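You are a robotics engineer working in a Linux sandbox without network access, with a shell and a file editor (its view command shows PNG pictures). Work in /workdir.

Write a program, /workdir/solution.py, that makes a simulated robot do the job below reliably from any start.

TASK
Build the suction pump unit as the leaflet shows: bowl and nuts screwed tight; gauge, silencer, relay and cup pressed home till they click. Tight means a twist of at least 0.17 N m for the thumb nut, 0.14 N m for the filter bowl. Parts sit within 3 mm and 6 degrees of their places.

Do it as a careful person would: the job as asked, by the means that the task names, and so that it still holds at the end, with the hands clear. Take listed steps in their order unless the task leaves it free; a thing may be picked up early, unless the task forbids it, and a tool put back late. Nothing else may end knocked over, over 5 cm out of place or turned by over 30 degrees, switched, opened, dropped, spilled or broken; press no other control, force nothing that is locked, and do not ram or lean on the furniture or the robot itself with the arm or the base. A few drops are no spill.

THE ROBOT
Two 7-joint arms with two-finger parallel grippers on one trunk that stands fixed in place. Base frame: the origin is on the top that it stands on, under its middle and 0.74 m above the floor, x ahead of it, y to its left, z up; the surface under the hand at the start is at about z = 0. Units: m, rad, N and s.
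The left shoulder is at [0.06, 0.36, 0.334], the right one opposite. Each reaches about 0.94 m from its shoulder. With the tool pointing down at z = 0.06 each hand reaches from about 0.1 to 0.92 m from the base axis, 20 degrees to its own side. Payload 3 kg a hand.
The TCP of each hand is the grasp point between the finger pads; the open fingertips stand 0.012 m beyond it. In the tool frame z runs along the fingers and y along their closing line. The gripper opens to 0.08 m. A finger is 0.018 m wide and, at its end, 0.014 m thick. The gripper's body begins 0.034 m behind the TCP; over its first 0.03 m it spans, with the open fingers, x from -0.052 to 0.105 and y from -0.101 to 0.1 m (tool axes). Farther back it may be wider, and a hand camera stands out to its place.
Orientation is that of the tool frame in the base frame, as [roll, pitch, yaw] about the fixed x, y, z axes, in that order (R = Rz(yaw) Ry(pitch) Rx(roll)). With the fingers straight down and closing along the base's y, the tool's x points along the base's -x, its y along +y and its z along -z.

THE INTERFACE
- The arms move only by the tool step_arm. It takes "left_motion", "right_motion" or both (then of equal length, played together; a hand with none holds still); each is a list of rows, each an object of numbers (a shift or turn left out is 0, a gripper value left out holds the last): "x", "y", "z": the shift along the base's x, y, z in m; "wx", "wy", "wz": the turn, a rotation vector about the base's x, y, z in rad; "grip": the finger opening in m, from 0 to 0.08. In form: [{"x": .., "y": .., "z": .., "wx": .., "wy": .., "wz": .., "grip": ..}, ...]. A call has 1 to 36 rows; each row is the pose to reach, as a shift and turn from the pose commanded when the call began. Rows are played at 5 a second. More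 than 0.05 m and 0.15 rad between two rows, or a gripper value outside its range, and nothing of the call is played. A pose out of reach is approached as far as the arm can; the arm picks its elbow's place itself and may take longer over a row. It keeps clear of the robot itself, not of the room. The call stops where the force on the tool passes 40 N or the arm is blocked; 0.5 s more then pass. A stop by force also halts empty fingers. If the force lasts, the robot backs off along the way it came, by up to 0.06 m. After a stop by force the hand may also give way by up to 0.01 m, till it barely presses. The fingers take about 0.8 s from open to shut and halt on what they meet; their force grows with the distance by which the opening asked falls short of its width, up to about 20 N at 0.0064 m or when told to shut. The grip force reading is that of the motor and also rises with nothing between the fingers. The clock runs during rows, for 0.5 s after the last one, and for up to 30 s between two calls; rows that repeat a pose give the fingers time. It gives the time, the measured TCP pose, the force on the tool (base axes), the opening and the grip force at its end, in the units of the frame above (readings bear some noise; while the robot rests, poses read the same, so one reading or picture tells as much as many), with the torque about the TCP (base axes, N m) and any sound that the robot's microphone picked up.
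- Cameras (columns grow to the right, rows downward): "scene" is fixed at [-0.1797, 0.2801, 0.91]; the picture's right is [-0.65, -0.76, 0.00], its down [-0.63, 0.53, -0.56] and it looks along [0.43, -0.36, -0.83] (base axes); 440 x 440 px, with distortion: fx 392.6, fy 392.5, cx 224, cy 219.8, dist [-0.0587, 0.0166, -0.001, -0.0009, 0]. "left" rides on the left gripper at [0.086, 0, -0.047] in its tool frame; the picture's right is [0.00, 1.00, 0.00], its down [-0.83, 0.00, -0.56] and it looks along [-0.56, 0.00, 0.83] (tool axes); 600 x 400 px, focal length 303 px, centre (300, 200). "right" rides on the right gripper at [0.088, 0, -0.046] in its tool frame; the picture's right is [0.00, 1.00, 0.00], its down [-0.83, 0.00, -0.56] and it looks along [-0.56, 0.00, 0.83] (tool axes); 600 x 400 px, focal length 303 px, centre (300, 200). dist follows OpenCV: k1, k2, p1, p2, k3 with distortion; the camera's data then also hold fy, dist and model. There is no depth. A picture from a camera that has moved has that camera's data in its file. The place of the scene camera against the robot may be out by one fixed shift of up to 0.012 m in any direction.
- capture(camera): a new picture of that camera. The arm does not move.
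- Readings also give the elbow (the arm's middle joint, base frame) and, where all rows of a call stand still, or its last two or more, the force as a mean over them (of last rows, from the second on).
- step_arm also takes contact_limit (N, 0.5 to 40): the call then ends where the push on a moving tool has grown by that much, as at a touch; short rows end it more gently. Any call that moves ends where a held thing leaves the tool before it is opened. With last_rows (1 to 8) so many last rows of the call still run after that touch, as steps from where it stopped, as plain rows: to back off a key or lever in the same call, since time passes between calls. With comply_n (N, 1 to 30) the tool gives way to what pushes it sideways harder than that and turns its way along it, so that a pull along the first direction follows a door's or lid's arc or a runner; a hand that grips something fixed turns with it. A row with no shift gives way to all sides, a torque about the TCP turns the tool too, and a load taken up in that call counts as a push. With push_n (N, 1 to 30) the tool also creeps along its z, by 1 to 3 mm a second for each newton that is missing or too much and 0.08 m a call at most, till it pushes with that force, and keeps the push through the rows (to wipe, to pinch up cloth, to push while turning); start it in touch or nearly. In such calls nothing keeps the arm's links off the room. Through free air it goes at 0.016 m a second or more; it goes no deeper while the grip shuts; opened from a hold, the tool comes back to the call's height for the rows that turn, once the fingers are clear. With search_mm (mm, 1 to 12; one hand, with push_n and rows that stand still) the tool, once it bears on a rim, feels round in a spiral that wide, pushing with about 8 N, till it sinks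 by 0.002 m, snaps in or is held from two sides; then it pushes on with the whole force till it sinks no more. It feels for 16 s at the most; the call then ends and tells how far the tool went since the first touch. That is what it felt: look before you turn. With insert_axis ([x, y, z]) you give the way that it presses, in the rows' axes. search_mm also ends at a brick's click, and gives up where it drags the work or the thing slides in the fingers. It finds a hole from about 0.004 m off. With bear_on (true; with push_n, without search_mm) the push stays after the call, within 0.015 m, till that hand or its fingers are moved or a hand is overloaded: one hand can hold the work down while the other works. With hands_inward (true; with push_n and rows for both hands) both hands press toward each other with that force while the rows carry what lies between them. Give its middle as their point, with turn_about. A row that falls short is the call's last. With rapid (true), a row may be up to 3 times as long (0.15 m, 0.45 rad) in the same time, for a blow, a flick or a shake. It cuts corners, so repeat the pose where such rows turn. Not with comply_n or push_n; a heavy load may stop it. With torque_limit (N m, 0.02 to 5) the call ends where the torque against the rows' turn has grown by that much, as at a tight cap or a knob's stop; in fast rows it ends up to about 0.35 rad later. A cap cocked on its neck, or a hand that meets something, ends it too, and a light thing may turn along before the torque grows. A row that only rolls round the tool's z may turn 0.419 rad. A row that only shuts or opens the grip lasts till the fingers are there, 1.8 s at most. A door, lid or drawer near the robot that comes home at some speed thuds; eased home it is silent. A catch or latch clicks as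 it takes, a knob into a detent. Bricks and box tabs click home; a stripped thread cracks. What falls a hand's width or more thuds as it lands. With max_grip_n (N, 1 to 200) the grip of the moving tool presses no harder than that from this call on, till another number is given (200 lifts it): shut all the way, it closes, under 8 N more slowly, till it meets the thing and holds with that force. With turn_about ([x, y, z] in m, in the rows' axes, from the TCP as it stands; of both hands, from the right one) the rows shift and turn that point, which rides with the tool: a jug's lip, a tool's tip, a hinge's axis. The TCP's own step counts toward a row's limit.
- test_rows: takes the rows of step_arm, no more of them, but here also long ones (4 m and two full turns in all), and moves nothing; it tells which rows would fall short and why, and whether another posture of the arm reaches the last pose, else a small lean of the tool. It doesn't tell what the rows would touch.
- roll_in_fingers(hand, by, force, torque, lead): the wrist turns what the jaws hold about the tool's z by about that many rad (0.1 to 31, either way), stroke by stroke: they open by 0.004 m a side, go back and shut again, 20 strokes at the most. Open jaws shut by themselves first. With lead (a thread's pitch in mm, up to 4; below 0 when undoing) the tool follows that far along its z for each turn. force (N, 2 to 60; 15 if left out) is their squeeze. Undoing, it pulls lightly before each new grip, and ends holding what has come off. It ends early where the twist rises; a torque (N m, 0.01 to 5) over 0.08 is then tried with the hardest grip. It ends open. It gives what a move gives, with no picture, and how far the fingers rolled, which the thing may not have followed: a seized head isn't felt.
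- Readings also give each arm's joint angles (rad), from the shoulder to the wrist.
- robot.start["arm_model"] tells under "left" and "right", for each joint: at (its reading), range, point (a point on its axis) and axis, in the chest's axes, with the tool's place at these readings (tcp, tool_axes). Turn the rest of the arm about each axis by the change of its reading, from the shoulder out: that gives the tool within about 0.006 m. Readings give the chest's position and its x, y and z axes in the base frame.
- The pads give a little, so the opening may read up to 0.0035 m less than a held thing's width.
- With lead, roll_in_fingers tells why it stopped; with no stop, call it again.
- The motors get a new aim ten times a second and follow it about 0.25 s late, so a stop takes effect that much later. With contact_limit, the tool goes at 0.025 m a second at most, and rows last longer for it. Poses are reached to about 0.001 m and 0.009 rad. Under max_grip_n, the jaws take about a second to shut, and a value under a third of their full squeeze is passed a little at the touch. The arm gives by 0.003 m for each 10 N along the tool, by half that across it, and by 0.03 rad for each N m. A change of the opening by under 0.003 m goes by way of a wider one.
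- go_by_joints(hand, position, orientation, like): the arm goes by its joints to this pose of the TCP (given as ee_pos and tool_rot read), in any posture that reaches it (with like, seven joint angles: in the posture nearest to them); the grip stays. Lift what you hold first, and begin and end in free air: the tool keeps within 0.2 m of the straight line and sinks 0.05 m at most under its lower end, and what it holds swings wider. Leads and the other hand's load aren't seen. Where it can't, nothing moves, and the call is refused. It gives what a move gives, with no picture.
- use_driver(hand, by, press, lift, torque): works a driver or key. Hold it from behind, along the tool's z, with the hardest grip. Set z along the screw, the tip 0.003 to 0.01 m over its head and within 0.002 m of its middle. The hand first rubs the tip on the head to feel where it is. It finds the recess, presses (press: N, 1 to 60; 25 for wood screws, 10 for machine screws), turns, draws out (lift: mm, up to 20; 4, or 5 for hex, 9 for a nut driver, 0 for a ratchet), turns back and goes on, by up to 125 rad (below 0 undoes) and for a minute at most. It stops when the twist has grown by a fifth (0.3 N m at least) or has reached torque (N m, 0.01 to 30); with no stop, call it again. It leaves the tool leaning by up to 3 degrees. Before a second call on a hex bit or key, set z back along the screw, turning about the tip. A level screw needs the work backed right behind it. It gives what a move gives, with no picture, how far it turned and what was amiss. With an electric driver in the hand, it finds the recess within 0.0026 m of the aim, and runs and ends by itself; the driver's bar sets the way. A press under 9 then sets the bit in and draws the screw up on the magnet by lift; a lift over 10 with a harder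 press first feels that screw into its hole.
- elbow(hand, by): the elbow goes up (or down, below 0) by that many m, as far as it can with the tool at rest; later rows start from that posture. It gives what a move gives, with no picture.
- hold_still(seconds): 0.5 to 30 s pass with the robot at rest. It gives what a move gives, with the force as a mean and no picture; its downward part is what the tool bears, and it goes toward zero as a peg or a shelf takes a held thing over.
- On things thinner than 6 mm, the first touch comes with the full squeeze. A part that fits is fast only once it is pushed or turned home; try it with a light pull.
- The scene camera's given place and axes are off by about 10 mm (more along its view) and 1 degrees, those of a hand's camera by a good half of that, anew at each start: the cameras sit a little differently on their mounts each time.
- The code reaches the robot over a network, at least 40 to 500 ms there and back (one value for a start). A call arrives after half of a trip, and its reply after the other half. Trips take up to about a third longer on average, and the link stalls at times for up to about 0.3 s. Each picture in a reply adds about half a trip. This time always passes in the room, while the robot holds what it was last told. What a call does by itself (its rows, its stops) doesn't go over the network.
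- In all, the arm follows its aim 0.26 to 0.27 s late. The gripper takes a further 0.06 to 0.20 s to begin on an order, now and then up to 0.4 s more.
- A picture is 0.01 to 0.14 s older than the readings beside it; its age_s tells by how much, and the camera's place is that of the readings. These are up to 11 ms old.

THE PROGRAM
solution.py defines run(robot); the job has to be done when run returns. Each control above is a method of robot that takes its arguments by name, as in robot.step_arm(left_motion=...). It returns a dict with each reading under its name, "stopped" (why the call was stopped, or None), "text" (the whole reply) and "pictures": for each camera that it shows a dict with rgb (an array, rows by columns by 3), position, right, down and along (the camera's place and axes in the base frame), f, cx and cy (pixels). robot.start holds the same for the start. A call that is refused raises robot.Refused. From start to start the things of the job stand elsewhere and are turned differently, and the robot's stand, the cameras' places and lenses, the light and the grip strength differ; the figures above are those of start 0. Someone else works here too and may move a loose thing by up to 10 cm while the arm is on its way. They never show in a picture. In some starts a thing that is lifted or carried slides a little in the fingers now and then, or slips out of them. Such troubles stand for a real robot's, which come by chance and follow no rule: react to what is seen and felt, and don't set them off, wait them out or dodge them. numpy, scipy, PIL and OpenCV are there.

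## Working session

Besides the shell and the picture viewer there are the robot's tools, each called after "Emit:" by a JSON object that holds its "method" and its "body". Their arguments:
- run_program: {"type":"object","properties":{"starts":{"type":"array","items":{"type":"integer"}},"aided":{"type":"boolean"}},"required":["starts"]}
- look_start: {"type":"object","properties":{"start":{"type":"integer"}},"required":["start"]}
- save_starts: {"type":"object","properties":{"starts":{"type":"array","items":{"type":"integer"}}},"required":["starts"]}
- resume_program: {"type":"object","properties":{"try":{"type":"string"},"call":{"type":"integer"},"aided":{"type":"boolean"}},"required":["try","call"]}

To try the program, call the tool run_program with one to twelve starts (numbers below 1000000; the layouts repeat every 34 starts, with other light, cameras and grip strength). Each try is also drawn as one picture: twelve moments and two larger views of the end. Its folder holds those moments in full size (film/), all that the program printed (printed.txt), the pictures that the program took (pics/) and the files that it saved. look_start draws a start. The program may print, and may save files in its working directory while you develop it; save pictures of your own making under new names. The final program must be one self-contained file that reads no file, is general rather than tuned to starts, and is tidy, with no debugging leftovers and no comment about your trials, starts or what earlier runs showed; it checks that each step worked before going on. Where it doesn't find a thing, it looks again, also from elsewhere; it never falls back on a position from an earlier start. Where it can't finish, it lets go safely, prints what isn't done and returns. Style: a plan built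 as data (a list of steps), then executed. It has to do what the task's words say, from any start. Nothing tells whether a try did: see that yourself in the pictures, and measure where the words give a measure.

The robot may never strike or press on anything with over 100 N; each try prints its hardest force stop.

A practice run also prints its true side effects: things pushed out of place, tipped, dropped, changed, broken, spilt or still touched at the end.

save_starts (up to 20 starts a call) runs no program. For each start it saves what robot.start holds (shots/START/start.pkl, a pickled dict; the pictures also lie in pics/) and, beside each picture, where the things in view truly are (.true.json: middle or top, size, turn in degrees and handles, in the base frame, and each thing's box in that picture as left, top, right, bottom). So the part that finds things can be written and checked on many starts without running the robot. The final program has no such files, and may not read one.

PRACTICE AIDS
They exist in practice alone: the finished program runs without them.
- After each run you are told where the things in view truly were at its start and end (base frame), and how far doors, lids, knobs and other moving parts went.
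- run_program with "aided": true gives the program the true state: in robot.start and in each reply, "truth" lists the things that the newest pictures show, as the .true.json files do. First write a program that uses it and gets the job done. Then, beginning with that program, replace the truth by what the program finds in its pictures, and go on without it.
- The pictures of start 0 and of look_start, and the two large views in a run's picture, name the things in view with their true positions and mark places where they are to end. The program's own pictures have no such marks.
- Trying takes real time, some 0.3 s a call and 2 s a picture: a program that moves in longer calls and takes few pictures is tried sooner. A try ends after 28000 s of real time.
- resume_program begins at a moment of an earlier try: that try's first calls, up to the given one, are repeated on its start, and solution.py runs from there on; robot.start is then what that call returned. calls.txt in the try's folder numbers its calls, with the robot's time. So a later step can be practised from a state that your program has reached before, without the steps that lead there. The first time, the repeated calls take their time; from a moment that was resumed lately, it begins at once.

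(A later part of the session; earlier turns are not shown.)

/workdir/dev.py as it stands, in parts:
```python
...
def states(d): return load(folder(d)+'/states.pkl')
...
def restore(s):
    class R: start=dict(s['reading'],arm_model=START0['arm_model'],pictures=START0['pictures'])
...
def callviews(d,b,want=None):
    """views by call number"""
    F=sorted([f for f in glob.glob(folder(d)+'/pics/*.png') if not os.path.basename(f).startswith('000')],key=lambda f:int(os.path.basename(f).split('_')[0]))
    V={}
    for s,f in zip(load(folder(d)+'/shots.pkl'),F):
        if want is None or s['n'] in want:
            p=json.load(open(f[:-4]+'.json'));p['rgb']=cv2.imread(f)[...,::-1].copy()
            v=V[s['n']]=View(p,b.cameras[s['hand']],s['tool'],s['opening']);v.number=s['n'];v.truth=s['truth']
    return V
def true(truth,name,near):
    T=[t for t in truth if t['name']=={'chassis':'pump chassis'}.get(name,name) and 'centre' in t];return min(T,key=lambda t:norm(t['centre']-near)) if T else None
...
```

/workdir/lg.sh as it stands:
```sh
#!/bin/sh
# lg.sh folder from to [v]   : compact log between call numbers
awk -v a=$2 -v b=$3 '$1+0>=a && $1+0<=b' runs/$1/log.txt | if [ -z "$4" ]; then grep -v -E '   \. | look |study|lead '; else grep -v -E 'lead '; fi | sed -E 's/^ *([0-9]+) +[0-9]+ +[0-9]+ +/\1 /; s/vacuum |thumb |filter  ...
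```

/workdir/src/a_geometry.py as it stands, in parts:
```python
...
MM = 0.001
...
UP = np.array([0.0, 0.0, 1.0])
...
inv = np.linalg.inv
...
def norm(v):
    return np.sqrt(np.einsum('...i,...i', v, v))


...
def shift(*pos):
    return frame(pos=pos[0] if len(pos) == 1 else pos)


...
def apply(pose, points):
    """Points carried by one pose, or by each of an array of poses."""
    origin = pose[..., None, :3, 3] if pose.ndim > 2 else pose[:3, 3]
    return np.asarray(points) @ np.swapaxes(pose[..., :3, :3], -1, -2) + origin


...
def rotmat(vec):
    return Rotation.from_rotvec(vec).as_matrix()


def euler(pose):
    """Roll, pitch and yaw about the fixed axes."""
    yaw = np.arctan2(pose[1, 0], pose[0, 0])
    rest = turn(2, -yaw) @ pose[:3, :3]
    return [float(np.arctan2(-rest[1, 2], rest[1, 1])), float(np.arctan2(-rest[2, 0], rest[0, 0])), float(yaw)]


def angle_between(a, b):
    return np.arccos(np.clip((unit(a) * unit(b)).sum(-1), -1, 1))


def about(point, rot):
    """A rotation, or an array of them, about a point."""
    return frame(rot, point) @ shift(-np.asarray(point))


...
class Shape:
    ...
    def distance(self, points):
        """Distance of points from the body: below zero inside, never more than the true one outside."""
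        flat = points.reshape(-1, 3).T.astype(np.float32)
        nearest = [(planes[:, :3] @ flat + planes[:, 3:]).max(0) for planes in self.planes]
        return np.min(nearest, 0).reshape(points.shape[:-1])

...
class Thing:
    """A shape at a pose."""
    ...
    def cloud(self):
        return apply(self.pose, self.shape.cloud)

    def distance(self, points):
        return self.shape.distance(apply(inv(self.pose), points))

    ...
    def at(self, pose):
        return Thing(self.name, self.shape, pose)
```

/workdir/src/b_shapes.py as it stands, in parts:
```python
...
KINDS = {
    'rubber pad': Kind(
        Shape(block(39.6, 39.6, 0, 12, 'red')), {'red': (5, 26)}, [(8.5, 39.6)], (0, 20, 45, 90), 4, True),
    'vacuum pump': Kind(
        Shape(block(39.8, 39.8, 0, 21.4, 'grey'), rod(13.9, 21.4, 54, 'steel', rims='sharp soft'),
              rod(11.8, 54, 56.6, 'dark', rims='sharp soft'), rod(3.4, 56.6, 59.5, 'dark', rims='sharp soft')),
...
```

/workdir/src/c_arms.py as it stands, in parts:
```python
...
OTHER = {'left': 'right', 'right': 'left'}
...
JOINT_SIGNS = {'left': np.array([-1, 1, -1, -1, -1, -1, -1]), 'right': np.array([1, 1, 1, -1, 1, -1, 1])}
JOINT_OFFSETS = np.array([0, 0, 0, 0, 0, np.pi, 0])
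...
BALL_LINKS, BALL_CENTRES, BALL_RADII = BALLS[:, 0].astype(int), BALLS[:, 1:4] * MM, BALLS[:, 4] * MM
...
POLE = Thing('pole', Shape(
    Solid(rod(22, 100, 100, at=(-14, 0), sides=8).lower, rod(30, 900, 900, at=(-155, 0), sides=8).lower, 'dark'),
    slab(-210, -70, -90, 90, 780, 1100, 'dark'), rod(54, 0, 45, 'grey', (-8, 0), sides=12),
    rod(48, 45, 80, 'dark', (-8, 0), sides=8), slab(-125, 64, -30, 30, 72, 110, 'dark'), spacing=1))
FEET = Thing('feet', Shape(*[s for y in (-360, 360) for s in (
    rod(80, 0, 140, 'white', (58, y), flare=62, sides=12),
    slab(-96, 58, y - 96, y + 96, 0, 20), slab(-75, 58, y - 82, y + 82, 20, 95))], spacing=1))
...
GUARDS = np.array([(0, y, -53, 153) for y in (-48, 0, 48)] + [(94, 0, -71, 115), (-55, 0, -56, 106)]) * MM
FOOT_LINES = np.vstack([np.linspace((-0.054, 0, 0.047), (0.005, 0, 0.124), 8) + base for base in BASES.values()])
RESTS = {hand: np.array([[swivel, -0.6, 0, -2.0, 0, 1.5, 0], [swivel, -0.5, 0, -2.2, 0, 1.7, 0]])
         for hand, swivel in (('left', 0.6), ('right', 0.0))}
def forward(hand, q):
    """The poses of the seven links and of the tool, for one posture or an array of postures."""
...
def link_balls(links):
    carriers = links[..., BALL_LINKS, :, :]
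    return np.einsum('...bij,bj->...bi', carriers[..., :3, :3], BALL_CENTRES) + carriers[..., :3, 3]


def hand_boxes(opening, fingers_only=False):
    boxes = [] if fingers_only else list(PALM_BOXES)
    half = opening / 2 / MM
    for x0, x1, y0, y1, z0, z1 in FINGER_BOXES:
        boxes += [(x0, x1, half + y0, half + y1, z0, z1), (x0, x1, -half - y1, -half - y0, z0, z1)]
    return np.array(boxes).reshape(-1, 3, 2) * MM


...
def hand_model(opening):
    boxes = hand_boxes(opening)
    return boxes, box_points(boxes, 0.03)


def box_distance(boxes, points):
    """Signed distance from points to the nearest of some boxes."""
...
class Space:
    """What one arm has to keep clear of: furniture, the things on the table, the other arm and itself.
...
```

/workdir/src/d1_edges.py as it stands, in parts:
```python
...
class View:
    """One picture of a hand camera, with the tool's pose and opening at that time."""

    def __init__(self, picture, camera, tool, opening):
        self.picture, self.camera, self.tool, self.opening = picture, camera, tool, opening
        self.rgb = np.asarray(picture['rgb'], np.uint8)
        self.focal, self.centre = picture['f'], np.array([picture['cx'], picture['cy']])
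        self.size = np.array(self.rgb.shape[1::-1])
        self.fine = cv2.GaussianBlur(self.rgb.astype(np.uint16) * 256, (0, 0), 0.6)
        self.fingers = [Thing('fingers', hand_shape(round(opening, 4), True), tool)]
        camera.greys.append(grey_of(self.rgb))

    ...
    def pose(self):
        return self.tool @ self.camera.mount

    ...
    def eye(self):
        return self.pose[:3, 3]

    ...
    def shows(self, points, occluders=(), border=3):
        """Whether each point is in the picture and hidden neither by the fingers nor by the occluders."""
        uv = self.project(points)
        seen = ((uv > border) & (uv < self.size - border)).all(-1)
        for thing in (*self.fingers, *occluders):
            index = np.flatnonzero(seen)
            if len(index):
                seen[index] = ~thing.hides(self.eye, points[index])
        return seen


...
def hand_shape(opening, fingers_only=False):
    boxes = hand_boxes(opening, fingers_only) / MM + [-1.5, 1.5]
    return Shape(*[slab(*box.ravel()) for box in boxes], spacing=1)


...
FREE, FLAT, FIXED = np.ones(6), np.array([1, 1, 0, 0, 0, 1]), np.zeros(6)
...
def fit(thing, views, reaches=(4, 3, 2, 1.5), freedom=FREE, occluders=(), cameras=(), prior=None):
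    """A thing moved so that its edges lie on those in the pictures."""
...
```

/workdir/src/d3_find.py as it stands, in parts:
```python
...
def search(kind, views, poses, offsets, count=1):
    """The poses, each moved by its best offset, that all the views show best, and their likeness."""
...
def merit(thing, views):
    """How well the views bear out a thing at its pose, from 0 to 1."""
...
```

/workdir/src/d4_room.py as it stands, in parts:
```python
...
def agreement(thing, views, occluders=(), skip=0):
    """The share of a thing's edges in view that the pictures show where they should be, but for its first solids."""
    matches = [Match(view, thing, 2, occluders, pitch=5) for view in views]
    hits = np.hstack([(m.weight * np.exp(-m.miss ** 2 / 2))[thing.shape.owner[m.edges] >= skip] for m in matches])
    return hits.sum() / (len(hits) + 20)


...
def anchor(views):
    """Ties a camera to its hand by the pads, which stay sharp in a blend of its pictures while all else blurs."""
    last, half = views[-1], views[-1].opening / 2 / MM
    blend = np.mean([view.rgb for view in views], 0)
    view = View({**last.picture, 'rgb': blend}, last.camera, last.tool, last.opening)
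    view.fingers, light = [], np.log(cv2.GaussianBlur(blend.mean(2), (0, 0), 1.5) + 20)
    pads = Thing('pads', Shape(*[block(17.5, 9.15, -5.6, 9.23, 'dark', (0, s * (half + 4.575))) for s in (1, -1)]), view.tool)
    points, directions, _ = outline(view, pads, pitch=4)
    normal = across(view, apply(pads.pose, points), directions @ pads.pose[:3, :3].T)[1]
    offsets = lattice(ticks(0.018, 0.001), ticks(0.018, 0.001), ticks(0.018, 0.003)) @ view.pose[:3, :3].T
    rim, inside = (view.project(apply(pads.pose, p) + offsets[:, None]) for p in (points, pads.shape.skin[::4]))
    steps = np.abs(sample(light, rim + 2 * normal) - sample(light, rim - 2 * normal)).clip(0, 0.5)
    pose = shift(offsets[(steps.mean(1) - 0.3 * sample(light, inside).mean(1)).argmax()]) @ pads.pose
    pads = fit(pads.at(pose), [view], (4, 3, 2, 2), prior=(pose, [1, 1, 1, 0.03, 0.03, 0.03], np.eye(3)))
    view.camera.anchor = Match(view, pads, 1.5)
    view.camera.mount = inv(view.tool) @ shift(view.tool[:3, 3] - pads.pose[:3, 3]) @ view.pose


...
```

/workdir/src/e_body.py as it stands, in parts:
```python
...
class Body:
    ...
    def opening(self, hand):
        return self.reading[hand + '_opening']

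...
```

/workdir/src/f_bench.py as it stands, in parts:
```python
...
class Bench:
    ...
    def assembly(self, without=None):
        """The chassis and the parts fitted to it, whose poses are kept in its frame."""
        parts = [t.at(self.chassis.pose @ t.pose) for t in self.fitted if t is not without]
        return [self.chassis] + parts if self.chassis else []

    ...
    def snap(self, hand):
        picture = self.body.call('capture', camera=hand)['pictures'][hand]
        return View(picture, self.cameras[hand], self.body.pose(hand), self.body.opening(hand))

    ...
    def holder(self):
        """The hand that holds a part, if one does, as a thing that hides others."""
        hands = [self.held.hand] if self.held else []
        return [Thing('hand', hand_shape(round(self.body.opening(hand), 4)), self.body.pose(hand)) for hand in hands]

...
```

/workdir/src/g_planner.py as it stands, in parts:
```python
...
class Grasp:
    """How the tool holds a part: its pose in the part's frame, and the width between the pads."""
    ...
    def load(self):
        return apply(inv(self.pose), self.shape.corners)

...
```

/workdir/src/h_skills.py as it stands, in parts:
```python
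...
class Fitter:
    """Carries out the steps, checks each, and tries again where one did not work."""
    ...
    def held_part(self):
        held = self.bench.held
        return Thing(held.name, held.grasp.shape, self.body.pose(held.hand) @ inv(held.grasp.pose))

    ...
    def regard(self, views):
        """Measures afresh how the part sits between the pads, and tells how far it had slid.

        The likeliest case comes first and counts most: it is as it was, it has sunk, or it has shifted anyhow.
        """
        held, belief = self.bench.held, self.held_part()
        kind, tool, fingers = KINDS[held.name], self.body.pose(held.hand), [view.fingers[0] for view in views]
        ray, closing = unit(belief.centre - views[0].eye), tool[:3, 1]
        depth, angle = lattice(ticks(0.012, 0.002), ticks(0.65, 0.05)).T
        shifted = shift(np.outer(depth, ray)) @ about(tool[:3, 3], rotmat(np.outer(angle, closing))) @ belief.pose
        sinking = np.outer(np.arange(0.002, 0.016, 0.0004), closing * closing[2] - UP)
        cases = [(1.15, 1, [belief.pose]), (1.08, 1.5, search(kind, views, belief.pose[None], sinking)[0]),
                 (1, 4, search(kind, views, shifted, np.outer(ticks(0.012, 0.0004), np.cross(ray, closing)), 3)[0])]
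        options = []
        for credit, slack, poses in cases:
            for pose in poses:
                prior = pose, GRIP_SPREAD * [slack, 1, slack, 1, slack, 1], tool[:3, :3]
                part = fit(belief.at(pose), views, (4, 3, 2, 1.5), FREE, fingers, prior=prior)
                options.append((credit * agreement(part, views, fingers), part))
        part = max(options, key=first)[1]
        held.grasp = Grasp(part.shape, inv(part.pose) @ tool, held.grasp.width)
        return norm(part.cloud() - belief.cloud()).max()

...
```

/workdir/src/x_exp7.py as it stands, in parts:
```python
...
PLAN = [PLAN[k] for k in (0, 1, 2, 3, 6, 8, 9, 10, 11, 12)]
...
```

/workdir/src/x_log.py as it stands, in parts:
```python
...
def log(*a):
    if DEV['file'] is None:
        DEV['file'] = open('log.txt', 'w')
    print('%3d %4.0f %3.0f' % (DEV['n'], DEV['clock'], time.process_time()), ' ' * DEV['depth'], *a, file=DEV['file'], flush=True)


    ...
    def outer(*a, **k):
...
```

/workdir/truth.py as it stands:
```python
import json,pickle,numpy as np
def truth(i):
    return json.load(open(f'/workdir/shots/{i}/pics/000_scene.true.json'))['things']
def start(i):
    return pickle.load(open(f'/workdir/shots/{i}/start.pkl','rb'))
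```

```bash
cd /workdir && cat > t74.py <<'E'
from dev import *
def cats(hand,q):
    sp=Space(hand,None,[],[],RESTS[OTHER[hand]][0]);q=q[None]
    links = forward(hand, q);balls = link_balls(links)
    free, far, near, inner = BALL_LINKS >= 2, BALL_LINKS >= 4, BALL_LINKS <= 1, BALL_LINKS <= 3
    P=links[:,7];boxes,probes=hand_model(0.08)
    g=dict(pole=POLE.distance(balls[:, free]) - BALL_RADII[free],feet=FEET.distance(balls[:, far]) - BALL_RADII[far] - 0.035,
      other=(norm(balls[:, :, None] - sp.balls) - sp.radii).min(2) - BALL_RADII - 0.01,
      fore=(norm(balls[:, far, None] - balls[:, None, near]) - BALL_RADII[near]).min(2) - BALL_RADII[far] - 0.005,
      own=box_distance(hand_boxes(0.08), apply(inv(links[:, 7]), balls[:, inner])) - BALL_RADII[inner] - 0.015,
      guard=(norm(apply(P, GUARDS[:, :3])[:, :, None] - FOOT_LINES).min(2) - GUARDS[:, 3]),
      hfeet=FEET.distance(apply(P,probes)),hpole=POLE.distance(apply(P,probes)),hoth=box_distance(boxes, apply(inv(P), sp.balls)) - sp.radii-0.025)
    return {k:int(v.min()*1e3) for k,v in g.items()},P[0]
seen=set()
for f in sorted(glob.glob('keep/02[34]*/log.txt')):
    L=open(f).read().split('\n');c=0
    for i,l in enumerate(L):
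        if 'REFUSED' in l:
            like=np.array(l[l.rindex('[')+1:-1].split(),float);n=int(l.split()[0])
            key=(f,n)
            if key in seen: continue
            seen.add(key)
            nxt=[m for m in L[i:i+14] if '!! travel' in m and int(m.split()[0])<n+8]
            hand='left' if nxt and 'travel left' in nxt[0] else 'right' if nxt else '?'
            h=hand if hand!='?' else 'right'
            g,P=cats(h,like*JOINT_SIGNS[h]+JOINT_OFFSETS)
            print(f[5:17],n,hand[0],np.round(like,1),(P[:3,3]*1e3).astype(int),{k:v for k,v in g.items() if v<75})
E
python3 t74.py | cut -c1-190
```

```text
023_start100 56 ? [ 1.4  0.6 -0.1  1.6 -0.4  1.2 -1.8] [317 223 168] {'other': -21}
023_start77/ 48 ? [ 1.4  0.6 -0.1  1.6 -0.4  1.2 -1.8] [312 225 164] {'other': -26}
023_start77/ 412 ? [ 1.1  0.  -0.5  2.8  1.3 -0.2 -0.3] [ 448 -230  152] {}
023_start77/ 509 r [ 0.8 -0.   0.3  2.6  1.4 -0.  -0.6] [355  18 205] {}
023_start77/ 510 r [ 0.9 -0.5  0.5  2.3  0.9 -0.2 -0.4] [223 131 697] {'pole': 34}
023_start78/ 685 ? [-0.2 -1.3  0.1  2.5  0.2  1.3 -0.8] [ 304 -346  571] {}
023_start78/ 1369 l [ 0.7 -1.4  0.1  2.8  0.   1.1  1. ] [240 183 498] {}
023_start78/ 1410 ? [ 1.   0.9  0.6  1.2 -0.2  0.8 -1.8] [199 455 233] {'other': -30, 'guard': 49, 'hoth': 26}
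023_start79/ 124 l [-0.7  0.3  1.4  2.6  2.4 -0.5 -0.8] [298 230 121] {'guard': 71}
023_start81/ 580 r [ 1.6 -0.1 -1.4  2.5  0.1  0.7 -1. ] [ 479 -222  183] {}
023_start81/ 581 r [ 1.4 -0.  -1.1  2.6  0.4  1.2 -1.4] [ 322 -224  152] {}
023_start81/ 582 r [ 1.2  0.  -0.8  2.6 -0.2  1.2 -2.3] [ 331 -274  143] {}
023_start81/ 583 r [ 1.  -0.1 -0.8  2.7 -0.1  1.3 -2.3] [ 273 -316  151] {}
024_start104 100 l [ 1.   1.   0.6  1.1 -0.6  1.2 -1.6] [ 219 -396  142] {'feet': 51, 'other': 37, 'guard': 17, 'hfeet': 55, 'hoth': 23}
024_start104 110 ? [ 1.2  1.   0.1  1.   0.2  1.2 -1.8] [221 395 140] {'feet': 71, 'other': -32, 'guard': 27, 'hfeet': 70, 'hoth': 39}
024_start111 160 ? [ 1.1  0.7  0.3  1.6  0.1  0.8 -1.6] [222 330 132] {'feet': 71, 'other': -38, 'guard': 28, 'hfeet': 70, 'hoth': 40}
024_start111 161 ? [ 1.4  0.7 -0.1  1.6  0.4  0.9 -1.7] [211 330 127] {'feet': 60, 'other': -62, 'guard': 18, 'hfeet': 59, 'hoth': 29}
024_start115 46 ? [ 1.4  0.7 -0.1  1.5 -0.4  1.3 -1.8] [318 237 167] {'other': -30}
024_start115 73 r [ 0.4 -0.5 -0.3  2.5  1.   0.2 -2.1] [ 577 -315  450] {}
024_start117 65 ? [ 1.4  1.1 -0.1  0.7  0.4  0.8  1.6] [243 502 218] {'pole': 57, 'other': -31, 'guard': 64, 'hoth': 33}
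024_start117 126 ? [-0.3 -0.4 -0.7  2.7 -0.   1.6 -0.2] [ 194 -533  237] {'own': 60}
024_start117 212 ? [ 1.   0.9  0.4  1.3 -0.6  0.2  0.8] [266 468 230] {'other': -31, 'guard': 56, 'hoth': 31}
024_start117 608 ? [ 0.9  0.9  0.5  1.4 -0.3  0.2 -0.8] [296 439 208] {'other': -9, 'guard': 65, 'hoth': 41}
024_start119 96 l [ 1.3  0.5  0.   1.9 -0.   0.7 -1.4] [ 193 -258  137] {'feet': 46, 'other': 22, 'guard': 18, 'hfeet': 57, 'hoth': 28}
024_start119 97 l [ 1.6  0.5 -0.3  1.9  0.2  0.8 -1.5] [ 193 -254  134] {'pole': 74, 'feet': 43, 'other': 19, 'guard': 17, 'hfeet': 59, 'hoth': 29}
024_start119 152 ? [ 0.6 -0.1 -0.5  2.6  2.1  0.  -0.7] [ 496 -382  183] {}
024_start125 22 ? [ 0.  -0.6  0.   2.   0.   1.6  0. ] [ 422 -360  590] {}
024_start125 31 ? [-0.6 -1.3  0.   2.6 -1.   1.3 -0.6] [ 163 -616  611] {'pole': 70}
024_start125 82 ? [-1.  -0.2  0.3  2.4  0.3  1.4 -2. ] [ 360 -554  249] {}
024_start125 106 l [ 1.1  1.2  0.6  0.8 -0.3  1.3 -1.8] [ 193 -404  137] {'feet': 48, 'other': 50, 'guard': 9, 'hfeet': 51, 'hoth': 17}
024_start125 108 l [ 0.9  1.3  1.   0.8 -0.7  1.4 -1.7] [ 200 -403  136] {'feet': 53, 'other': 56, 'guard': 14, 'hfeet': 52, 'hoth': 22}
024_start125 109 l [ 1.4  1.1 -0.1  0.8  0.4  1.3 -2. ] [ 200 -404  141] {'pole': 59, 'feet': 54, 'other': 38, 'guard': 16, 'hfeet': 55, 'hoth': 22}
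024_start125 124 l [ 1.6  1.2 -0.5  0.8  0.7  1.4 -2.2] [ 196 -403  134] {'pole': 35, 'feet': 49, 'other': 26, 'guard': 10, 'hfeet': 48, 'hoth': 19}
024_start125 181 ? [-0.6 -0.   0.6  2.8 -2.4 -0.4  0.8] [ 269 -269  129] {'feet': 54, 'fore': 51, 'own': 40, 'guard': 30, 'hfeet': 62}
024_start125 187 ? [ 0.8  1.   0.5  0.8 -0.1  1.6 -2.2] [391 290 250] {}
024_start125 189 ? [ 1.1  1.  -0.3  0.8  0.5  1.7 -2.4] [387 292 250] {}
024_start125 238 r [-0.  -0.3  0.4  2.9 -1.2  0.2 -0.6] [ 425 -213  183] {'fore': 52}
024_start125 239 ? [-0.6 -0.3  0.5  2.3 -1.1  0.1 -0.4] [ 653 -312  478] {}
024_start125 241 ? [ 1.5  0.6 -2.1  2.4 -0.1  1.4 -0.7] [ 344 -594  346] {}
024_start125 490 ? [-0.8  0.   0.4  2.7 -1.6 -0.1 -0.4] [ 442 -430  130] {}
024_start125 491 ? [ 0.   0.   0.   2.7  1.6 -0.2 -0.9] [ 444 -473  146] {}
024_start125 581 l [ 1.3  1.   0.   1.  -0.   1.1  0.5] [ 269 -392  139] {'feet': 73, 'other': 61, 'guard': 42, 'hfeet': 71, 'hoth': 40}
024_start125 582 ? [ 1.2  1.   0.2  1.  -0.2  1.1 -1. ] [270 391 137] {'feet': 62, 'other': -42, 'guard': 30, 'hfeet': 69, 'hoth': 29}
024_start72/ 111 ? [ 0.9  0.6  0.   1.3  0.   1.6 -3. ] [448 152 266] {}
024_start72/ 313 ? [ 1.3  0.7  0.   1.5 -0.   0.9 -1. ] [264 318 151] {'other': -41, 'guard': 42, 'hoth': 28}
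024_start72/ 314 ? [ 1.2  0.7  0.1  1.5 -0.   0.9 -1.5] [257 320 152] {'other': -44, 'guard': 58, 'hoth': 52}
024_start72/ 457 ? [ 0.5  0.1  0.   2.6  1.4  0.1 -1.7] [ 470 -203  137] {}
024_start78/ 142 l [ 1.2  1.2  0.2  0.8 -0.3  0.9  0. ] [ 249 -467  143] {'feet': 62, 'other': 40, 'guard': 30, 'hfeet': 69, 'hoth': 19}
024_start78/ 162 l [ 1.3  1.2  0.1  0.8 -0.1  0.9 -3. ] [ 253 -467  146] {'pole': 64, 'feet': 66, 'other': 32, 'guard': 38, 'hoth': 31}
024_start78/ 187 l [ 1.6  1.1 -0.5  1.1  0.6  0.9 -3.4] [ 295 -426  141] {'pole': 33, 'feet': 73, 'other': 54, 'guard': 50, 'hoth': 44}
024_start95/ 248 ? [-0.   0.   0.3  2.7 -2.5 -0.4  1.1] [ 260 -185  125] {'guard': 67}
024_start95/ 295 ? [ 0.8  0.3  0.1  2.3 -0.8  0.1 -0.1] [377 141 150] {}
024_start95/ 363 ? [ 1.1  0.8  0.3  1.5  0.1  0.8 -1.4] [214 345 133] {'feet': 60, 'other': -48, 'guard': 13, 'hfeet': 58, 'hoth': 29}
024_start95/ 364 ? [ 1.4  0.8 -0.1  1.5  0.4  0.9 -1.6] [210 344 130] {'feet': 55, 'other': -65, 'guard': 9, 'hfeet': 54, 'hoth': 25}
024_start95/ 471 ? [ 0.2  0.1  0.1  2.6  1.7 -0.1 -1.6] [ 481 -340  141] {}
```

```bash
cd /workdir && W=250 ./lg.sh 023_start78 838 872 v | grep -v -E 'study| look ' | cut -c1-260| head -44
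```

```text
843 . l rows4 [0.6 -0.1 -71.4] lim6 > [279.2 -368.4 49.9] F [0. 0. 0.] o71.5 g0   
844 . l rows9 [0.6 0.7 -26.5] lim4 > [279.3 -366.7 21.7] F [1. 1. 1.] o71.5 g0   
845 . l grip 0.0 > [279.5 -366.7 21.7] F [-1.  0.  0.] o43.1 g32   
845 close_on left <silencer [272 -367 16] t90 y87 err[0.8 0.7 0.4]> [279.8 -367.7 23.4] None = g90/30.0/w44
846 . l rows5 [-0.0 0.0 98.3] lim10 > [281.5 -365.4 119.7] F [ 0. -0. -1.] o43.1 g32   
846 set_down 
846 !! set_down  there is no room to put the silencer down
846 .. make_room  there is no room to put the silencer down
846 best hold left g90/30.0/w44 = (pass>g135/18.3/w16 c2.0, pass>g0/43.0/w16 c0.6, l:g0/43.0/w16 t0 c0.5)
846 hand_over pass>g135/18.3/w16 c2.0
847 . r grip 25.0 > [422.5 -359.7 590.6] F [-0.  1. -0.] o24.7 g0   
853 . r rows4 [2.8 50.7 -32.0] lim6 > [370.9 -60.1 258.7] F [-1. -0.  0.] o24.7 g0   
855 regard (view#854, view#855) = 0.0006167
855 in hand was <silencer [372 -8 224] t122 y-138 err[5.0 -4.2 4.3]> now <silencer [372 -8 224] t121 y-138 err[5.3 -4.2 3.8]>
857 . r rows2 [2.1 25.8 -17.8] lim5 > [373.1 -34.4 241.5] F [ 1. -0.  0.] o24.7 g0   
858 . r rows1 [-0.1 0.0 -0.4] lim- > [374.1 -35.5 241.4] F [-0. -0.  1.] o24.7 g0   
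859 . r rows1 [-0.7 0.7 -0.3] lim- > [373.3 -34.6 240.3] F [-1.  0. -0.] o24.7 g0   
860 . r rows1 [-0.2 0.2 0.3] lim- > [372.6 -34.0 240.5] F [-1.  0. -0.] o24.7 g0   
861 . r rows1 [0.2 -0.2 0.2] lim- > [373.3 -34.8 241.5] F [-0. -1. -0.] o24.7 g0   
862 . r rows10 [1.3 23.6 -15.0] lim5 > [374.5 -11.4 225.4] F [-0. -0.  0.] o24.7 g0   
863 . r grip 0.0 > [374.4 -10.6 227.2] F [-2.  2.  4.] o17.5 g32   
863 close_on right <silencer [372 -8 224] t121 y-138 err[5.3 -4.2 3.8]> [374.3 -10.7 225.9] 0.0156 = g135/17.6/w16
864 . l grip 69.0 > [367.2 2.1 216.3] F [ -8.   6. -10.] o67.0 g0  ['heard: thud'] 
865 . l rows6 [84.6 82.3 -21.9] lim10 > [368.7 3.5 215.4] F [-1.  2. -1.] o68.9 g0 STOP row 1 (left hand): the force on the tool changed by as much as was asked (hand on the other arm); t  
866 . l rows6 [83.0 80.8 -21.5] lim20 > [372.1 8.3 215.3] F [-1.  0. -0.] o69.0 g0 STOP row 2 (left hand): the force on the tool changed by as much as was asked (hand on the other arm); t  
866 !! withdraw left the left hand is caught
866 .. hand_over  the left hand is caught
866 best hold right g135/17.6/w16 = (pass>g0/40.0/w16 c1.0, l:g0/40.0/w16 t0 c0.5)
866 hand_over pass>g0/40.0/w16 c1.0
867 . l rows3 [35.5 35.5 -0.1] lim8 > [373.6 9.3 215.6] F [-1.  2.  0.] o69.0 g0 STOP row 1 (left hand): the force on the tool changed by as much as was asked (hand on the other arm); t  
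868 DEVIATED [ 0.22  0.53  0.26  0.07  0.46  0.03 -1.37] [-0.39  0.01  0.29  2.08  0.54  1.66 -1.58]
868 . l go_by_joints > [380.3 25.4 225.2] F [ -0. -10.  -2.] o69.8 g2 STOP stopped (right hand): the force on the tool passed its limit at 55 N (the readings are from after the stop) (h ['stopped (right hand): the force on the tool passed its limit a
868 !! travel left array stopped (right hand): the force on the tool passed its limit at 55 N (the readings are from after the stop) (hand on the other arm)
868 .. hand_over  stopped (right hand): the force on the tool passed its limit at 55 N (the readings are from after the stop) (hand on the other arm)
868 best hold right g135/17.6/w16 = (pass>g0/40.0/w16 c1.0, l:g0/40.0/w16 t0 c0.5)
868 hand_over pass>g0/40.0/w16 c1.0
869 . l rows3 [49.8 -0.3 -0.0] lim8 > [382.7 25.4 224.6] F [0. 1. 1.] o69.2 g0 STOP row 1 (left hand): the force on the tool changed by as much as was asked
872 . l grip 25.0 > [359.2 564.9 591.1] F [-0.  0.  1.] o25.1 g0   
```

```bash
cd /workdir && cp -r src src_old4 && python3 - <<'E'
import re
def sub(f,a,b,c=1):
    s=open(f).read();assert a in s,(f,a);open(f,'w').write(s.replace(a,b,c))
sub('src/d1_edges.py','''    """One picture of a hand camera, with the tool's pose and opening at that time."""

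    def __init__(self, picture, camera, tool, opening):''','''    """One picture of a hand camera, with the tool's pose and opening at that time, and the other hand if it is near."""

    def __init__(self, picture, camera, tool, opening, other=()):''')
sub('src/d1_edges.py',"self.fingers = [Thing('fingers', hand_shape(round(opening, 4), True), tool)]","self.hands = [Thing('fingers', hand_shape(round(opening, 4), True), tool), *other]")
sub('src/d1_edges.py',"hidden neither by the fingers nor","hidden neither by the hands nor")
sub('src/d1_edges.py',"(*self.fingers, *occluders)","(*self.hands, *occluders)")
sub('src/d2_colour.py',"view.fingers[0]","view.hands[0]")
sub('src/d4_room.py',"view.fingers, light","view.hands, light")
sub('src/f_bench.py',"return View(picture, self.cameras[hand], self.body.pose(hand), self.body.opening(hand))",
 "other = self.holder() if self.held and self.held.hand != hand else ()\n        return View(picture, self.cameras[hand], self.body.pose(hand), self.body.opening(hand), other)")
sub('dev.py',"s['tool'],s['opening']);v.number","s['tool'],s['opening'],b.holder() if b.held and b.held.hand!=s['hand'] else ());v.number")
sub('src/h_skills.py',"kind, tool, fingers = KINDS[held.name], self.body.pose(held.hand), [view.fingers[0] for view in views]","kind, tool, fingers = KINDS[held.name], self.body.pose(held.hand), []")
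E
cat > t75.py <<'E'
from dev import *
cases=[]
for d in sorted(map(os.path.basename,glob.glob('keep/024_*'))):
    for s in states(d):
        if s['tag'].startswith(('views','placed')):
            N=eval(s['tag'].split(' ',1)[1]);b=restore(s);V=callviews(d,b,N)
            cases.append((d,s,[(V[n].picture,V[n].camera.hand,V[n].tool,V[n].opening,V[n].truth) for n in N]))
pickle.dump(cases,open('data/c24.pkl','wb'))
print(Counter((s['tag'][:5],len(v)) for d,s,v in cases))
E
python3 t75.py; ls -la data/c24.pkl
cat >> dev.py <<'E'
def cases24(tag,count=None):
    for d,s,raw in load('/workdir/data/c24.pkl'):
        if s['tag'].startswith(tag) and (count is None or len(raw)==count):
            b=restore(s);vs=[]
            for p,h,tool,o,truth in raw:
                vs.append(View(p,b.cameras[h],tool,o,b.holder() if b.held and b.held.hand!=h else ()));vs[-1].truth=truth
            yield d,s,b,vs
def fitter_of(b):
    f=Fitter.__new__(Fitter);f.bench,f.body=b,b.body;f.exits={};return f
E
cat > t76.py <<'E'
from dev import *
one=len(sys.argv)>1
rng=np.random.default_rng(0);R={}
for d,s,b,vs in cases24('views',2):
    f=fitter_of(b);g0=b.held.grasp;p0=f.held_part();t=true(vs[0].truth,p0.name,p0.centre);tool=b.body.pose(b.held.hand)
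    out=[]
    e0=(p0.centre-t['centre'])*1e3
    for mode in ('same','sunk','rot'):
        P={'same':np.eye(4),'sunk':shift(0,0,rng.uniform(.003,.008)),'rot':about(tool[:3,3],rotmat(tool[:3,1]*rng.choice([-1,1])*.17))}[mode]
        b.held.grasp=Grasp(g0.shape,inv(P@shift(t['centre']-p0.centre if norm(e0)>2 else np.zeros(3))@p0.pose)@tool,g0.width)
        f.regard(vs[:1] if one else vs);p=f.held_part();e=(p.centre-t['centre'])*1e3;a=np.degrees(angle_between(p.axis,UP))-t['tilt']
        R.setdefault((p.name,mode),[]).append([norm(e[:2]),abs(e[2]),abs(a)])
        if norm(e[:2])>1.5 or abs(e[2])>2 or abs(a)>3.5: out.append(f'{mode} {e.round(1)} {a:.0f}')
    R.setdefault((p.name,'prior'),[]).append([norm(e0[:2]),abs(e0[2]),abs(np.degrees(angle_between(p0.axis,UP))-t['tilt'])])
    if out: print(d[9:],s['n'],p.name,'prior',e0.round(1),'T',t['tilt'],out)
for k in KINDS:
    if (k,'same') in R: print(k[-8:],len(R[k,'same']),*[f"{m} {np.sqrt((np.array(R[k,m])**2).mean(0)).round(1)}" for m in ('prior','same','sunk','rot')])
E
time python3 t76.py
```

```text
Counter({('views', 2): 140, ('views', 1): 64, ('place', 2): 46})
-rw-r--r-- 1 agent agent 319202846 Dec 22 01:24 data/c24.pkl
104 125 vacuum gauge prior [-0.6  0.1  0.7] T 0 ['sunk [ 0.3 -1.5  0.8] 3']
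117 614 filter element prior [0.3 0.2 0.1] T 0 ['sunk [-0.2  0.8 -0.4] 4']
119 224 relay prior [-0.1 -0.3  0.9] T 0 ['rot [-2.  -0.5 -0.8] 1']
125 86 bronze silencer prior [0.2 0.5 1. ] T 0 ['sunk [0.2 0.4 0.4] 7']
72 465 suction cup prior [-0.3  0.6 -0.6] T 5 ['sunk [5.1 5.1 2.9] 11', 'rot [1.3 2.3 1.2] -4']
72 472 suction cup prior [-0.4  0.7 -0.6] T 5 ['same [0.5 1.6 0.9] -4', 'sunk [-0.5  0.6  0.2] -4', 'rot [1.1 2.3 1.2] -4']
72 479 suction cup prior [-0.4  0.7 -0.6] T 5 ['same [0.5 1.6 0.8] -4', 'sunk [-0.5  0.7  0.2] -4']
78 341 vacuum pump prior [ 0.1  0.7 -0.2] T 0 ['rot [ 0.1  1.8 -0.1] 3']
bber pad 9 prior [0.6 0.4 0.5] same [0.8 0.5 0.6] sunk [0.8 0.4 0.6] rot [1.  0.4 0.6]
uum pump 10 prior [0.6 0.5 0.4] same [0.6 0.4 0.6] sunk [0.6 0.9 1.2] rot [1.  0.6 1.6]
mp plate 10 prior [1.  1.4 0.6] same [0.8 0.5 0.4] sunk [0.8 0.5 0.4] rot [0.8 0.4 0.4]
humb nut 24 prior [0.5 0.4 0.8] same [0.4 0.5 0.7] sunk [0.5 0.5 0.6] rot [0.4 0.5 1. ]
 element 22 prior [0.4 0.4 0.4] same [0.5 0.6 0.6] sunk [0.6 0.8 1.6] rot [0.8 0.6 0.6]
ter bowl 19 prior [0.6 0.5 0.4] same [0.6 0.5 0.4] sunk [0.6 0.5 0.4] rot [0.6 0.5 0.6]
um gauge 11 prior [0.6 3.  0.4] same [0.6 0.9 0.6] sunk [0.8 0.8 1. ] rot [0.7 0.9 0.6]
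silencer 12 prior [0.5 0.4 0.4] same [0.5 0.3 0.4] sunk [0.4 0.4 2. ] rot [0.6 0.3 0.7]
relay 11 prior [0.7 0.8 0.3] same [0.6 0.4 0.9] sunk [0.5 0.5 1.2] rot [0.9 0.7 1.6]
tion cup 12 prior [0.8 0.5 2.7] same [1.  0.7 2.2] sunk [2.2 1.  3.7] rot [1.2 0.7 2.2]
real	0m48.991s
user	0m48.756s
sys	0m0.476s
```

```bash
cd /workdir && cat > t77.py <<'E'
from dev import *
R=[]
for tag in('views','placed'):
  for d,s,b,vs in cases24(tag,2):
    old=b.chassis;occ=b.assembly()[1:]+([fitter_of(b).held_part()] if b.held else [])
    t=true(vs[0].truth,'chassis',old.centre);row=[]
    for V in (vs[:1],vs[1:],vs):
        new=fit(old,V,(3,2,1.5),FLAT,occ);row+=[norm(new.cloud()-old.cloud()).max()*1e3,agreement(old,V,occ),agreement(new,V,occ)]
    R.append(row)
    if row[6]>1.5 or row[8]<.45: print(d[9:],s['n'],tag,np.round(row,2),((old.centre-t['centre'])[:2]*1e3).round(1),((new.centre-t['centre'])[:2]*1e3).round(1),t['yaw'],np.degrees(euler(old.pose)[2]).round(1))
print(np.percentile(R,[5,50,95],axis=0).round(2))
E
time python3 t77.py
```

```text
111 373 views [1.81 0.4  0.56 1.59 0.51 0.6  1.93 0.47 0.59] [ 0.7 -0.9] [-0.1 -0.7] -87.0 -87.1
111 380 views [1.97 0.4  0.58 2.04 0.44 0.59 1.98 0.43 0.6 ] [ 0.7 -0.9] [-0.3 -1. ] -87.0 -87.1
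111 413 views [1.64 0.51 0.62 2.02 0.41 0.53 1.5  0.47 0.56] [ 0.7 -0.9] [ 0.3 -0. ] -87.0 -87.1
111 431 views [1.57 0.51 0.62 1.92 0.39 0.49 1.55 0.47 0.56] [ 0.7 -0.9] [ 0.3 -0. ] -87.0 -87.1
111 464 views [2.54 0.46 0.63 2.17 0.58 0.64 2.49 0.52 0.65] [ 0.7 -0.9] [-0.4 -0.4] -87.0 -87.1
111 471 views [2.48 0.46 0.64 1.5  0.61 0.65 2.32 0.54 0.63] [ 0.7 -0.9] [-0.3 -0.4] -87.0 -87.1
111 478 views [2.46 0.48 0.65 1.84 0.58 0.64 2.35 0.53 0.65] [ 0.7 -0.9] [-0.3 -0.4] -87.0 -87.1
119 391 views [2.36 0.36 0.52 1.52 0.47 0.55 1.86 0.42 0.51] [ 2.  -1.1] [ 1.3 -0.2] -89.0 -90.0
119 398 views [2.5  0.37 0.54 1.4  0.51 0.55 2.   0.44 0.53] [ 2.  -1.1] [ 1.2 -0.3] -89.0 -90.0
119 433 views [2.25 0.4  0.55 3.52 0.47 0.64 2.33 0.44 0.58] [ 2.  -1.1] [ 0.9 -0.5] -89.0 -90.0
119 442 views [2.15 0.4  0.54 3.85 0.43 0.63 2.2  0.42 0.55] [ 2.  -1.1] [ 0.8 -0.6] -89.0 -90.0
119 451 views [2.21 0.4  0.54 4.07 0.41 0.62 2.41 0.41 0.56] [ 2.  -1.1] [ 0.9 -0.3] -89.0 -90.0
119 484 views [3.31 0.47 0.61 3.24 0.46 0.61 2.79 0.48 0.58] [ 2.  -1.1] [ 0.8 -0.4] -89.0 -90.0
119 491 views [3.34 0.45 0.63 2.84 0.5  0.62 2.97 0.48 0.62] [ 2.  -1.1] [ 0.8 -0.3] -89.0 -90.0
119 498 views [3.43 0.44 0.62 3.3  0.46 0.62 3.09 0.46 0.61] [ 2.  -1.1] [ 0.7 -0.2] -89.0 -90.0
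125 458 views [2.09 0.49 0.61 2.31 0.41 0.73 2.17 0.48 0.68] [ 1.4 -0.8] [ 0.7 -0.2] -89.0 -90.0
125 467 views [2.09 0.49 0.62 2.67 0.38 0.74 2.31 0.46 0.66] [ 1.4 -0.8] [ 0.4 -0.2] -89.0 -90.0
125 501 views [2.47 0.33 0.63 2.28 0.6  0.69 2.24 0.46 0.66] [ 1.4 -0.8] [ 0.4 -0.5] -89.0 -90.0
72 249 views [2.44 0.41 0.58 1.81 0.62 0.65 2.18 0.51 0.6 ] [ 1.  -0.9] [-0.1 -0.6] -96.0 -96.7
72 256 views [3.05 0.44 0.66 1.81 0.6  0.65 2.51 0.52 0.63] [ 1.  -0.9] [-0.  -0.5] -96.0 -96.7
72 263 views [3.24 0.45 0.69 2.25 0.58 0.63 2.79 0.51 0.64] [ 1.  -0.9] [-0.1 -0.5] -96.0 -96.7
72 294 views [2.27 0.5  0.64 2.85 0.56 0.66 2.43 0.53 0.64] [ 1.  -0.9] [ 0.1 -0.5] -96.0 -96.7
72 303 views [2.22 0.5  0.63 3.07 0.54 0.65 2.33 0.53 0.64] [ 1.  -0.9] [-0.  -0.4] -96.0 -96.7
72 312 views [2.13 0.47 0.61 3.22 0.54 0.66 2.37 0.51 0.63] [ 1.  -0.9] [-0.1 -0.5] -96.0 -96.7
72 413 views [1.68 0.41 0.51 1.49 0.58 0.65 1.66 0.48 0.56] [ 1.  -0.9] [ 0.3 -0.4] -96.0 -96.7
72 530 views [1.6  0.41 0.48 2.24 0.57 0.67 1.54 0.48 0.55] [ 1.  -0.9] [ 0.3 -0.2] -96.0 -96.7
78 470 views [1.75 0.46 0.67 2.48 0.46 0.68 1.75 0.47 0.66] [ 1.3 -0.4] [0.3 0. ] -89.0 -89.6
78 479 views [1.64 0.47 0.67 1.18 0.58 0.64 1.59 0.52 0.66] [ 1.3 -0.4] [ 0.5 -0.1] -89.0 -89.6
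78 488 views [1.65 0.46 0.66 1.84 0.47 0.62 1.63 0.47 0.64] [ 1.3 -0.4] [ 0.4 -0.1] -89.0 -89.6
78 524 views [1.65 0.42 0.63 0.89 0.57 0.6  1.56 0.5  0.62] [ 1.3 -0.4] [0.3 0. ] -89.0 -89.6
78 533 views [1.65 0.42 0.63 1.33 0.54 0.61 1.79 0.49 0.64] [ 1.3 -0.4] [0.3 0.2] -89.0 -89.6
78 542 views [1.44 0.41 0.64 1.08 0.52 0.61 1.6  0.47 0.63] [ 1.3 -0.4] [0.3 0.2] -89.0 -89.6
95 213 views [1.69 0.45 0.58 1.88 0.63 0.79 1.77 0.52 0.66] [ 0.6 -1.4] [ 0.2 -1. ] -94.0 -94.9
95 220 views [1.67 0.46 0.59 2.39 0.57 0.76 1.8  0.5  0.65] [ 0.6 -1.4] [ 0.2 -1. ] -94.0 -94.9
95 265 views [2.22 0.46 0.71 1.85 0.62 0.72 2.13 0.53 0.71] [ 0.6 -1.4] [-0.1 -0.6] -94.0 -94.9
95 284 views [2.23 0.4  0.7  2.39 0.59 0.71 2.47 0.48 0.72] [ 0.6 -1.4] [-0.3 -0.3] -94.0 -94.9
95 293 views [2.28 0.42 0.72 2.55 0.56 0.72 2.45 0.48 0.73] [ 0.6 -1.4] [-0.3 -0.3] -94.0 -94.9
95 327 views [2.08 0.53 0.67 2.07 0.59 0.65 2.12 0.57 0.66] [ 0.6 -1.4] [-0.  -0.9] -94.0 -94.9
95 337 views [2.19 0.52 0.67 1.75 0.57 0.65 1.97 0.55 0.64] [ 0.6 -1.4] [ 0.1 -0.9] -94.0 -94.9
95 347 views [2.26 0.52 0.68 2.21 0.58 0.66 2.27 0.55 0.68] [ 0.6 -1.4] [-0.1 -0.8] -94.0 -94.9
95 377 views [2.36 0.42 0.52 2.27 0.61 0.68 2.22 0.5  0.58] [ 0.6 -1.4] [-0.3 -0.8] -94.0 -94.9
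95 384 views [2.39 0.42 0.54 2.09 0.62 0.7  2.23 0.51 0.59] [ 0.6 -1.4] [-0.1 -0.7] -94.0 -94.9
95 397 views [2.16 0.43 0.52 1.52 0.6  0.65 1.74 0.51 0.57] [ 0.6 -1.4] [-0.1 -0.9] -94.0 -94.9
95 427 views [2.07 0.52 0.7  2.22 0.66 0.76 1.94 0.58 0.71] [ 0.6 -1.4] [ 0.3 -0.6] -94.0 -94.9
95 434 views [2.08 0.51 0.7  2.46 0.62 0.77 2.19 0.56 0.73] [ 0.6 -1.4] [ 0.2 -0.5] -94.0 -94.9
95 441 views [2.1  0.51 0.7  2.67 0.59 0.77 2.26 0.55 0.73] [ 0.6 -1.4] [ 0.1 -0.5] -94.0 -94.9
95 495 views [2.   0.44 0.68 1.79 0.51 0.59 1.79 0.49 0.63] [ 0.6 -1.4] [-0.2 -0.4] -94.0 -94.9
95 504 views [2.06 0.44 0.69 1.7  0.52 0.58 1.72 0.49 0.62] [ 0.6 -1.4] [-0.2 -0.5] -94.0 -94.9
95 559 views [2.18 0.36 0.47 1.51 0.53 0.59 2.07 0.42 0.51] [ 0.6 -1.4] [-0.3 -0.8] -94.0 -94.9
95 568 views [2.16 0.37 0.47 1.78 0.57 0.63 2.15 0.43 0.52] [ 0.6 -1.4] [-0.3 -0.8] -94.0 -94.9
78 298 placed [1.72 0.49 0.65 1.1  0.43 0.46 1.5  0.46 0.54] [ 1.1 -0.7] [ 0.7 -0.3] -89.0 -89.9
[[0.27 0.36 0.46 0.27 0.43 0.55 0.25 0.43 0.51]
 [1.05 0.51 0.64 1.18 0.57 0.63 1.08 0.55 0.63]
 [2.45 0.66 0.71 3.01 0.67 0.76 2.4  0.66 0.71]]
real	0m27.786s
user	0m27.721s
sys	0m0.352s
```

```bash
cd /workdir && cat > t78.py <<'E'
from dev import *
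for d,s,b,vs in cases24('placed',2):
    placed=b.fitted[-1];step=min([p for p in PLAN if p.part==placed.name],key=lambda p:norm(np.array(p.site)*MM-placed.pose[:2,3]))
    others=b.assembly(without=placed);b.chassis=fit(b.chassis,vs,(3,2,1.5),FLAT,b.assembly()[1:])
    site=b.chassis.pose@placed.pose
    heights=np.arange(step.home-3,step.entry+2)*MM-site[2,3]
    pose=search(KINDS[step.part],vs,shift(np.outer(heights,UP))@site,np.zeros((1,3)))[0][0]
    sitting=pose,[0.002,0.002,0.005,0.1,0.1,0.1],np.eye(3)
    part=fit(placed.at(pose),vs,(3,2,1.5),FREE,others,prior=sitting)
    t=true(vs[-1].truth,part.name,part.centre)
    print(d[9:],s['n'],part.name[-7:],'z %.1f true %.1f home %.1f'%(part.pose[2,3]*1e3,(t['centre'][2]-part.shape.middle[2])*1e3,step.home),'off %.1f'%(norm((part.pose-site)[:2,3])*1e3),'tilt %.1f'%np.degrees(angle_between(part.axis,UP)),t['tilt'],'merit %.2f agr %.2f'%(merit(part,vs),agreement(part,vs,others)))
E
time python3 t78.py | sort -k3,3 -s
```

```text
104 247 ber pad z 9.4 true 9.0 home 8.5 off 0.8 tilt 0.5 0 merit 0.50 agr 0.71
111 251 ber pad z 9.1 true 9.0 home 8.5 off 1.3 tilt 0.4 0 merit 0.50 agr 0.71
117 374 ber pad z 19.6 true 20.0 home 8.5 off 1.1 tilt 0.2 0 merit 0.73 agr 0.79
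119 267 ber pad z 9.1 true 9.0 home 8.5 off 0.6 tilt 0.2 0 merit 0.49 agr 0.70
125 293 ber pad z 8.9 true 9.0 home 8.5 off 1.0 tilt 0.4 0 merit 0.63 agr 0.74
72 89 ber pad z 9.4 true 9.0 home 8.5 off 1.2 tilt 0.8 0 merit 0.51 agr 0.69
78 298 ber pad z 9.3 true 9.0 home 8.5 off 1.6 tilt 0.3 0 merit 0.50 agr 0.69
95 92 ber pad z 9.1 true 9.0 home 8.5 off 0.8 tilt 0.5 0 merit 0.50 agr 0.71
125 539 element z 33.3 true 33.0 home 32.5 off 1.6 tilt 0.3 0 merit 0.57 agr 0.75
125 578 er bowl z 31.8 true 31.2 home 25.4 off 0.6 tilt 0.6 0 merit 0.61 agr 0.76
104 90 ilencer z 15.9 true 15.0 home 15.5 off 0.4 tilt 0.7 0 merit 0.48 agr 0.62
111 117 ilencer z 15.5 true 15.0 home 15.5 off 0.4 tilt 0.7 0 merit 0.41 agr 0.55
117 108 ilencer z 15.7 true 15.0 home 15.5 off 0.5 tilt 1.0 0 merit 0.50 agr 0.63
119 89 ilencer z 15.9 true 15.0 home 15.5 off 0.3 tilt 0.7 0 merit 0.57 agr 0.63
125 99 ilencer z 15.8 true 15.0 home 15.5 off 0.2 tilt 0.2 0 merit 0.55 agr 0.67
78 129 ilencer z 15.7 true 15.0 home 15.5 off 0.4 tilt 0.8 0 merit 0.52 agr 0.66
104 177 ion cup z 33.6 true 33.0 home 33.2 off 0.2 tilt 0.4 0 merit 0.70 agr 0.72
111 189 ion cup z 33.6 true 33.0 home 33.2 off 0.2 tilt 0.2 0 merit 0.59 agr 0.69
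117 193 ion cup z 33.6 true 33.0 home 33.2 off 0.2 tilt 0.3 0 merit 0.69 agr 0.70
119 198 ion cup z 34.0 true 33.0 home 33.2 off 0.1 tilt 0.3 0 merit 0.71 agr 0.74
125 207 ion cup z 33.7 true 33.0 home 33.2 off 0.3 tilt 0.1 0 merit 0.76 agr 0.77
78 232 ion cup z 33.3 true 33.0 home 33.2 off 0.1 tilt 0.3 0 merit 0.69 agr 0.71
104 136 m gauge z 17.9 true 17.5 home 17.0 off 0.2 tilt 0.3 0 merit 0.57 agr 0.82
111 150 m gauge z 17.9 true 17.5 home 17.0 off 0.0 tilt 0.3 0 merit 0.64 agr 0.82
117 147 m gauge z 17.6 true 17.5 home 17.0 off 0.0 tilt 0.1 0 merit 0.66 agr 0.82
119 134 m gauge z 18.2 true 17.5 home 17.0 off 0.3 tilt 0.6 0 merit 0.60 agr 0.81
125 163 m gauge z 18.0 true 17.5 home 17.0 off 0.2 tilt 0.5 0 merit 0.73 agr 0.87
104 323 p plate z 43.3 true 42.5 home 42.3 off 1.0 tilt 0.7 0 merit 0.42 agr 0.66
111 336 p plate z 43.1 true 42.5 home 42.3 off 1.1 tilt 0.7 0 merit 0.36 agr 0.77
117 524 p plate z 43.2 true 42.5 home 42.3 off 0.5 tilt 0.5 0 merit 0.78 agr 0.86
119 350 p plate z 43.2 true 42.5 home 42.3 off 1.4 tilt 0.1 0 merit 0.57 agr 0.78
125 377 p plate z 42.9 true 42.5 home 42.3 off 1.0 tilt 0.3 0 merit 0.50 agr 0.79
72 174 p plate z 43.4 true 42.5 home 42.3 off 0.8 tilt 0.8 0 merit 0.54 agr 0.79
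95 173 p plate z 43.2 true 42.5 home 42.3 off 1.2 tilt 0.4 0 merit 0.59 agr 0.80
104 216 relay z 20.6 true 19.2 home 14.0 off 0.5 tilt 0.5 0 merit 0.49 agr 0.60
111 220 relay z 20.4 true 19.2 home 14.0 off 0.5 tilt 1.1 0 merit 0.59 agr 0.68
117 229 relay z 19.9 true 19.2 home 14.0 off 0.2 tilt 0.8 0 merit 0.51 agr 0.68
119 236 relay z 20.2 true 19.2 home 14.0 off 0.5 tilt 1.4 0 merit 0.55 agr 0.66
125 260 relay z 19.9 true 19.2 home 14.0 off 0.6 tilt 0.0 0 merit 0.61 agr 0.73
78 266 relay z 19.8 true 19.2 home 14.0 off 0.5 tilt 1.3 0 merit 0.58 agr 0.68
104 275 um pump z 22.0 true 21.2 home 20.5 off 1.0 tilt 0.2 0 merit 0.50 agr 0.74
111 288 um pump z 22.3 true 21.2 home 20.5 off 0.7 tilt 0.2 0 merit 0.49 agr 0.69
119 304 um pump z 22.1 true 21.2 home 20.5 off 1.4 tilt 0.4 0 merit 0.51 agr 0.74
125 328 um pump z 21.9 true 21.2 home 20.5 off 0.8 tilt 0.8 0 merit 0.56 agr 0.72
72 126 um pump z 22.3 true 21.2 home 20.5 off 1.4 tilt 0.8 0 merit 0.57 agr 0.71
95 127 um pump z 22.0 true 21.2 home 20.5 off 0.4 tilt 0.5 0 merit 0.66 agr 0.75
real	0m8.762s
user	0m8.448s
sys	0m0.382s
```

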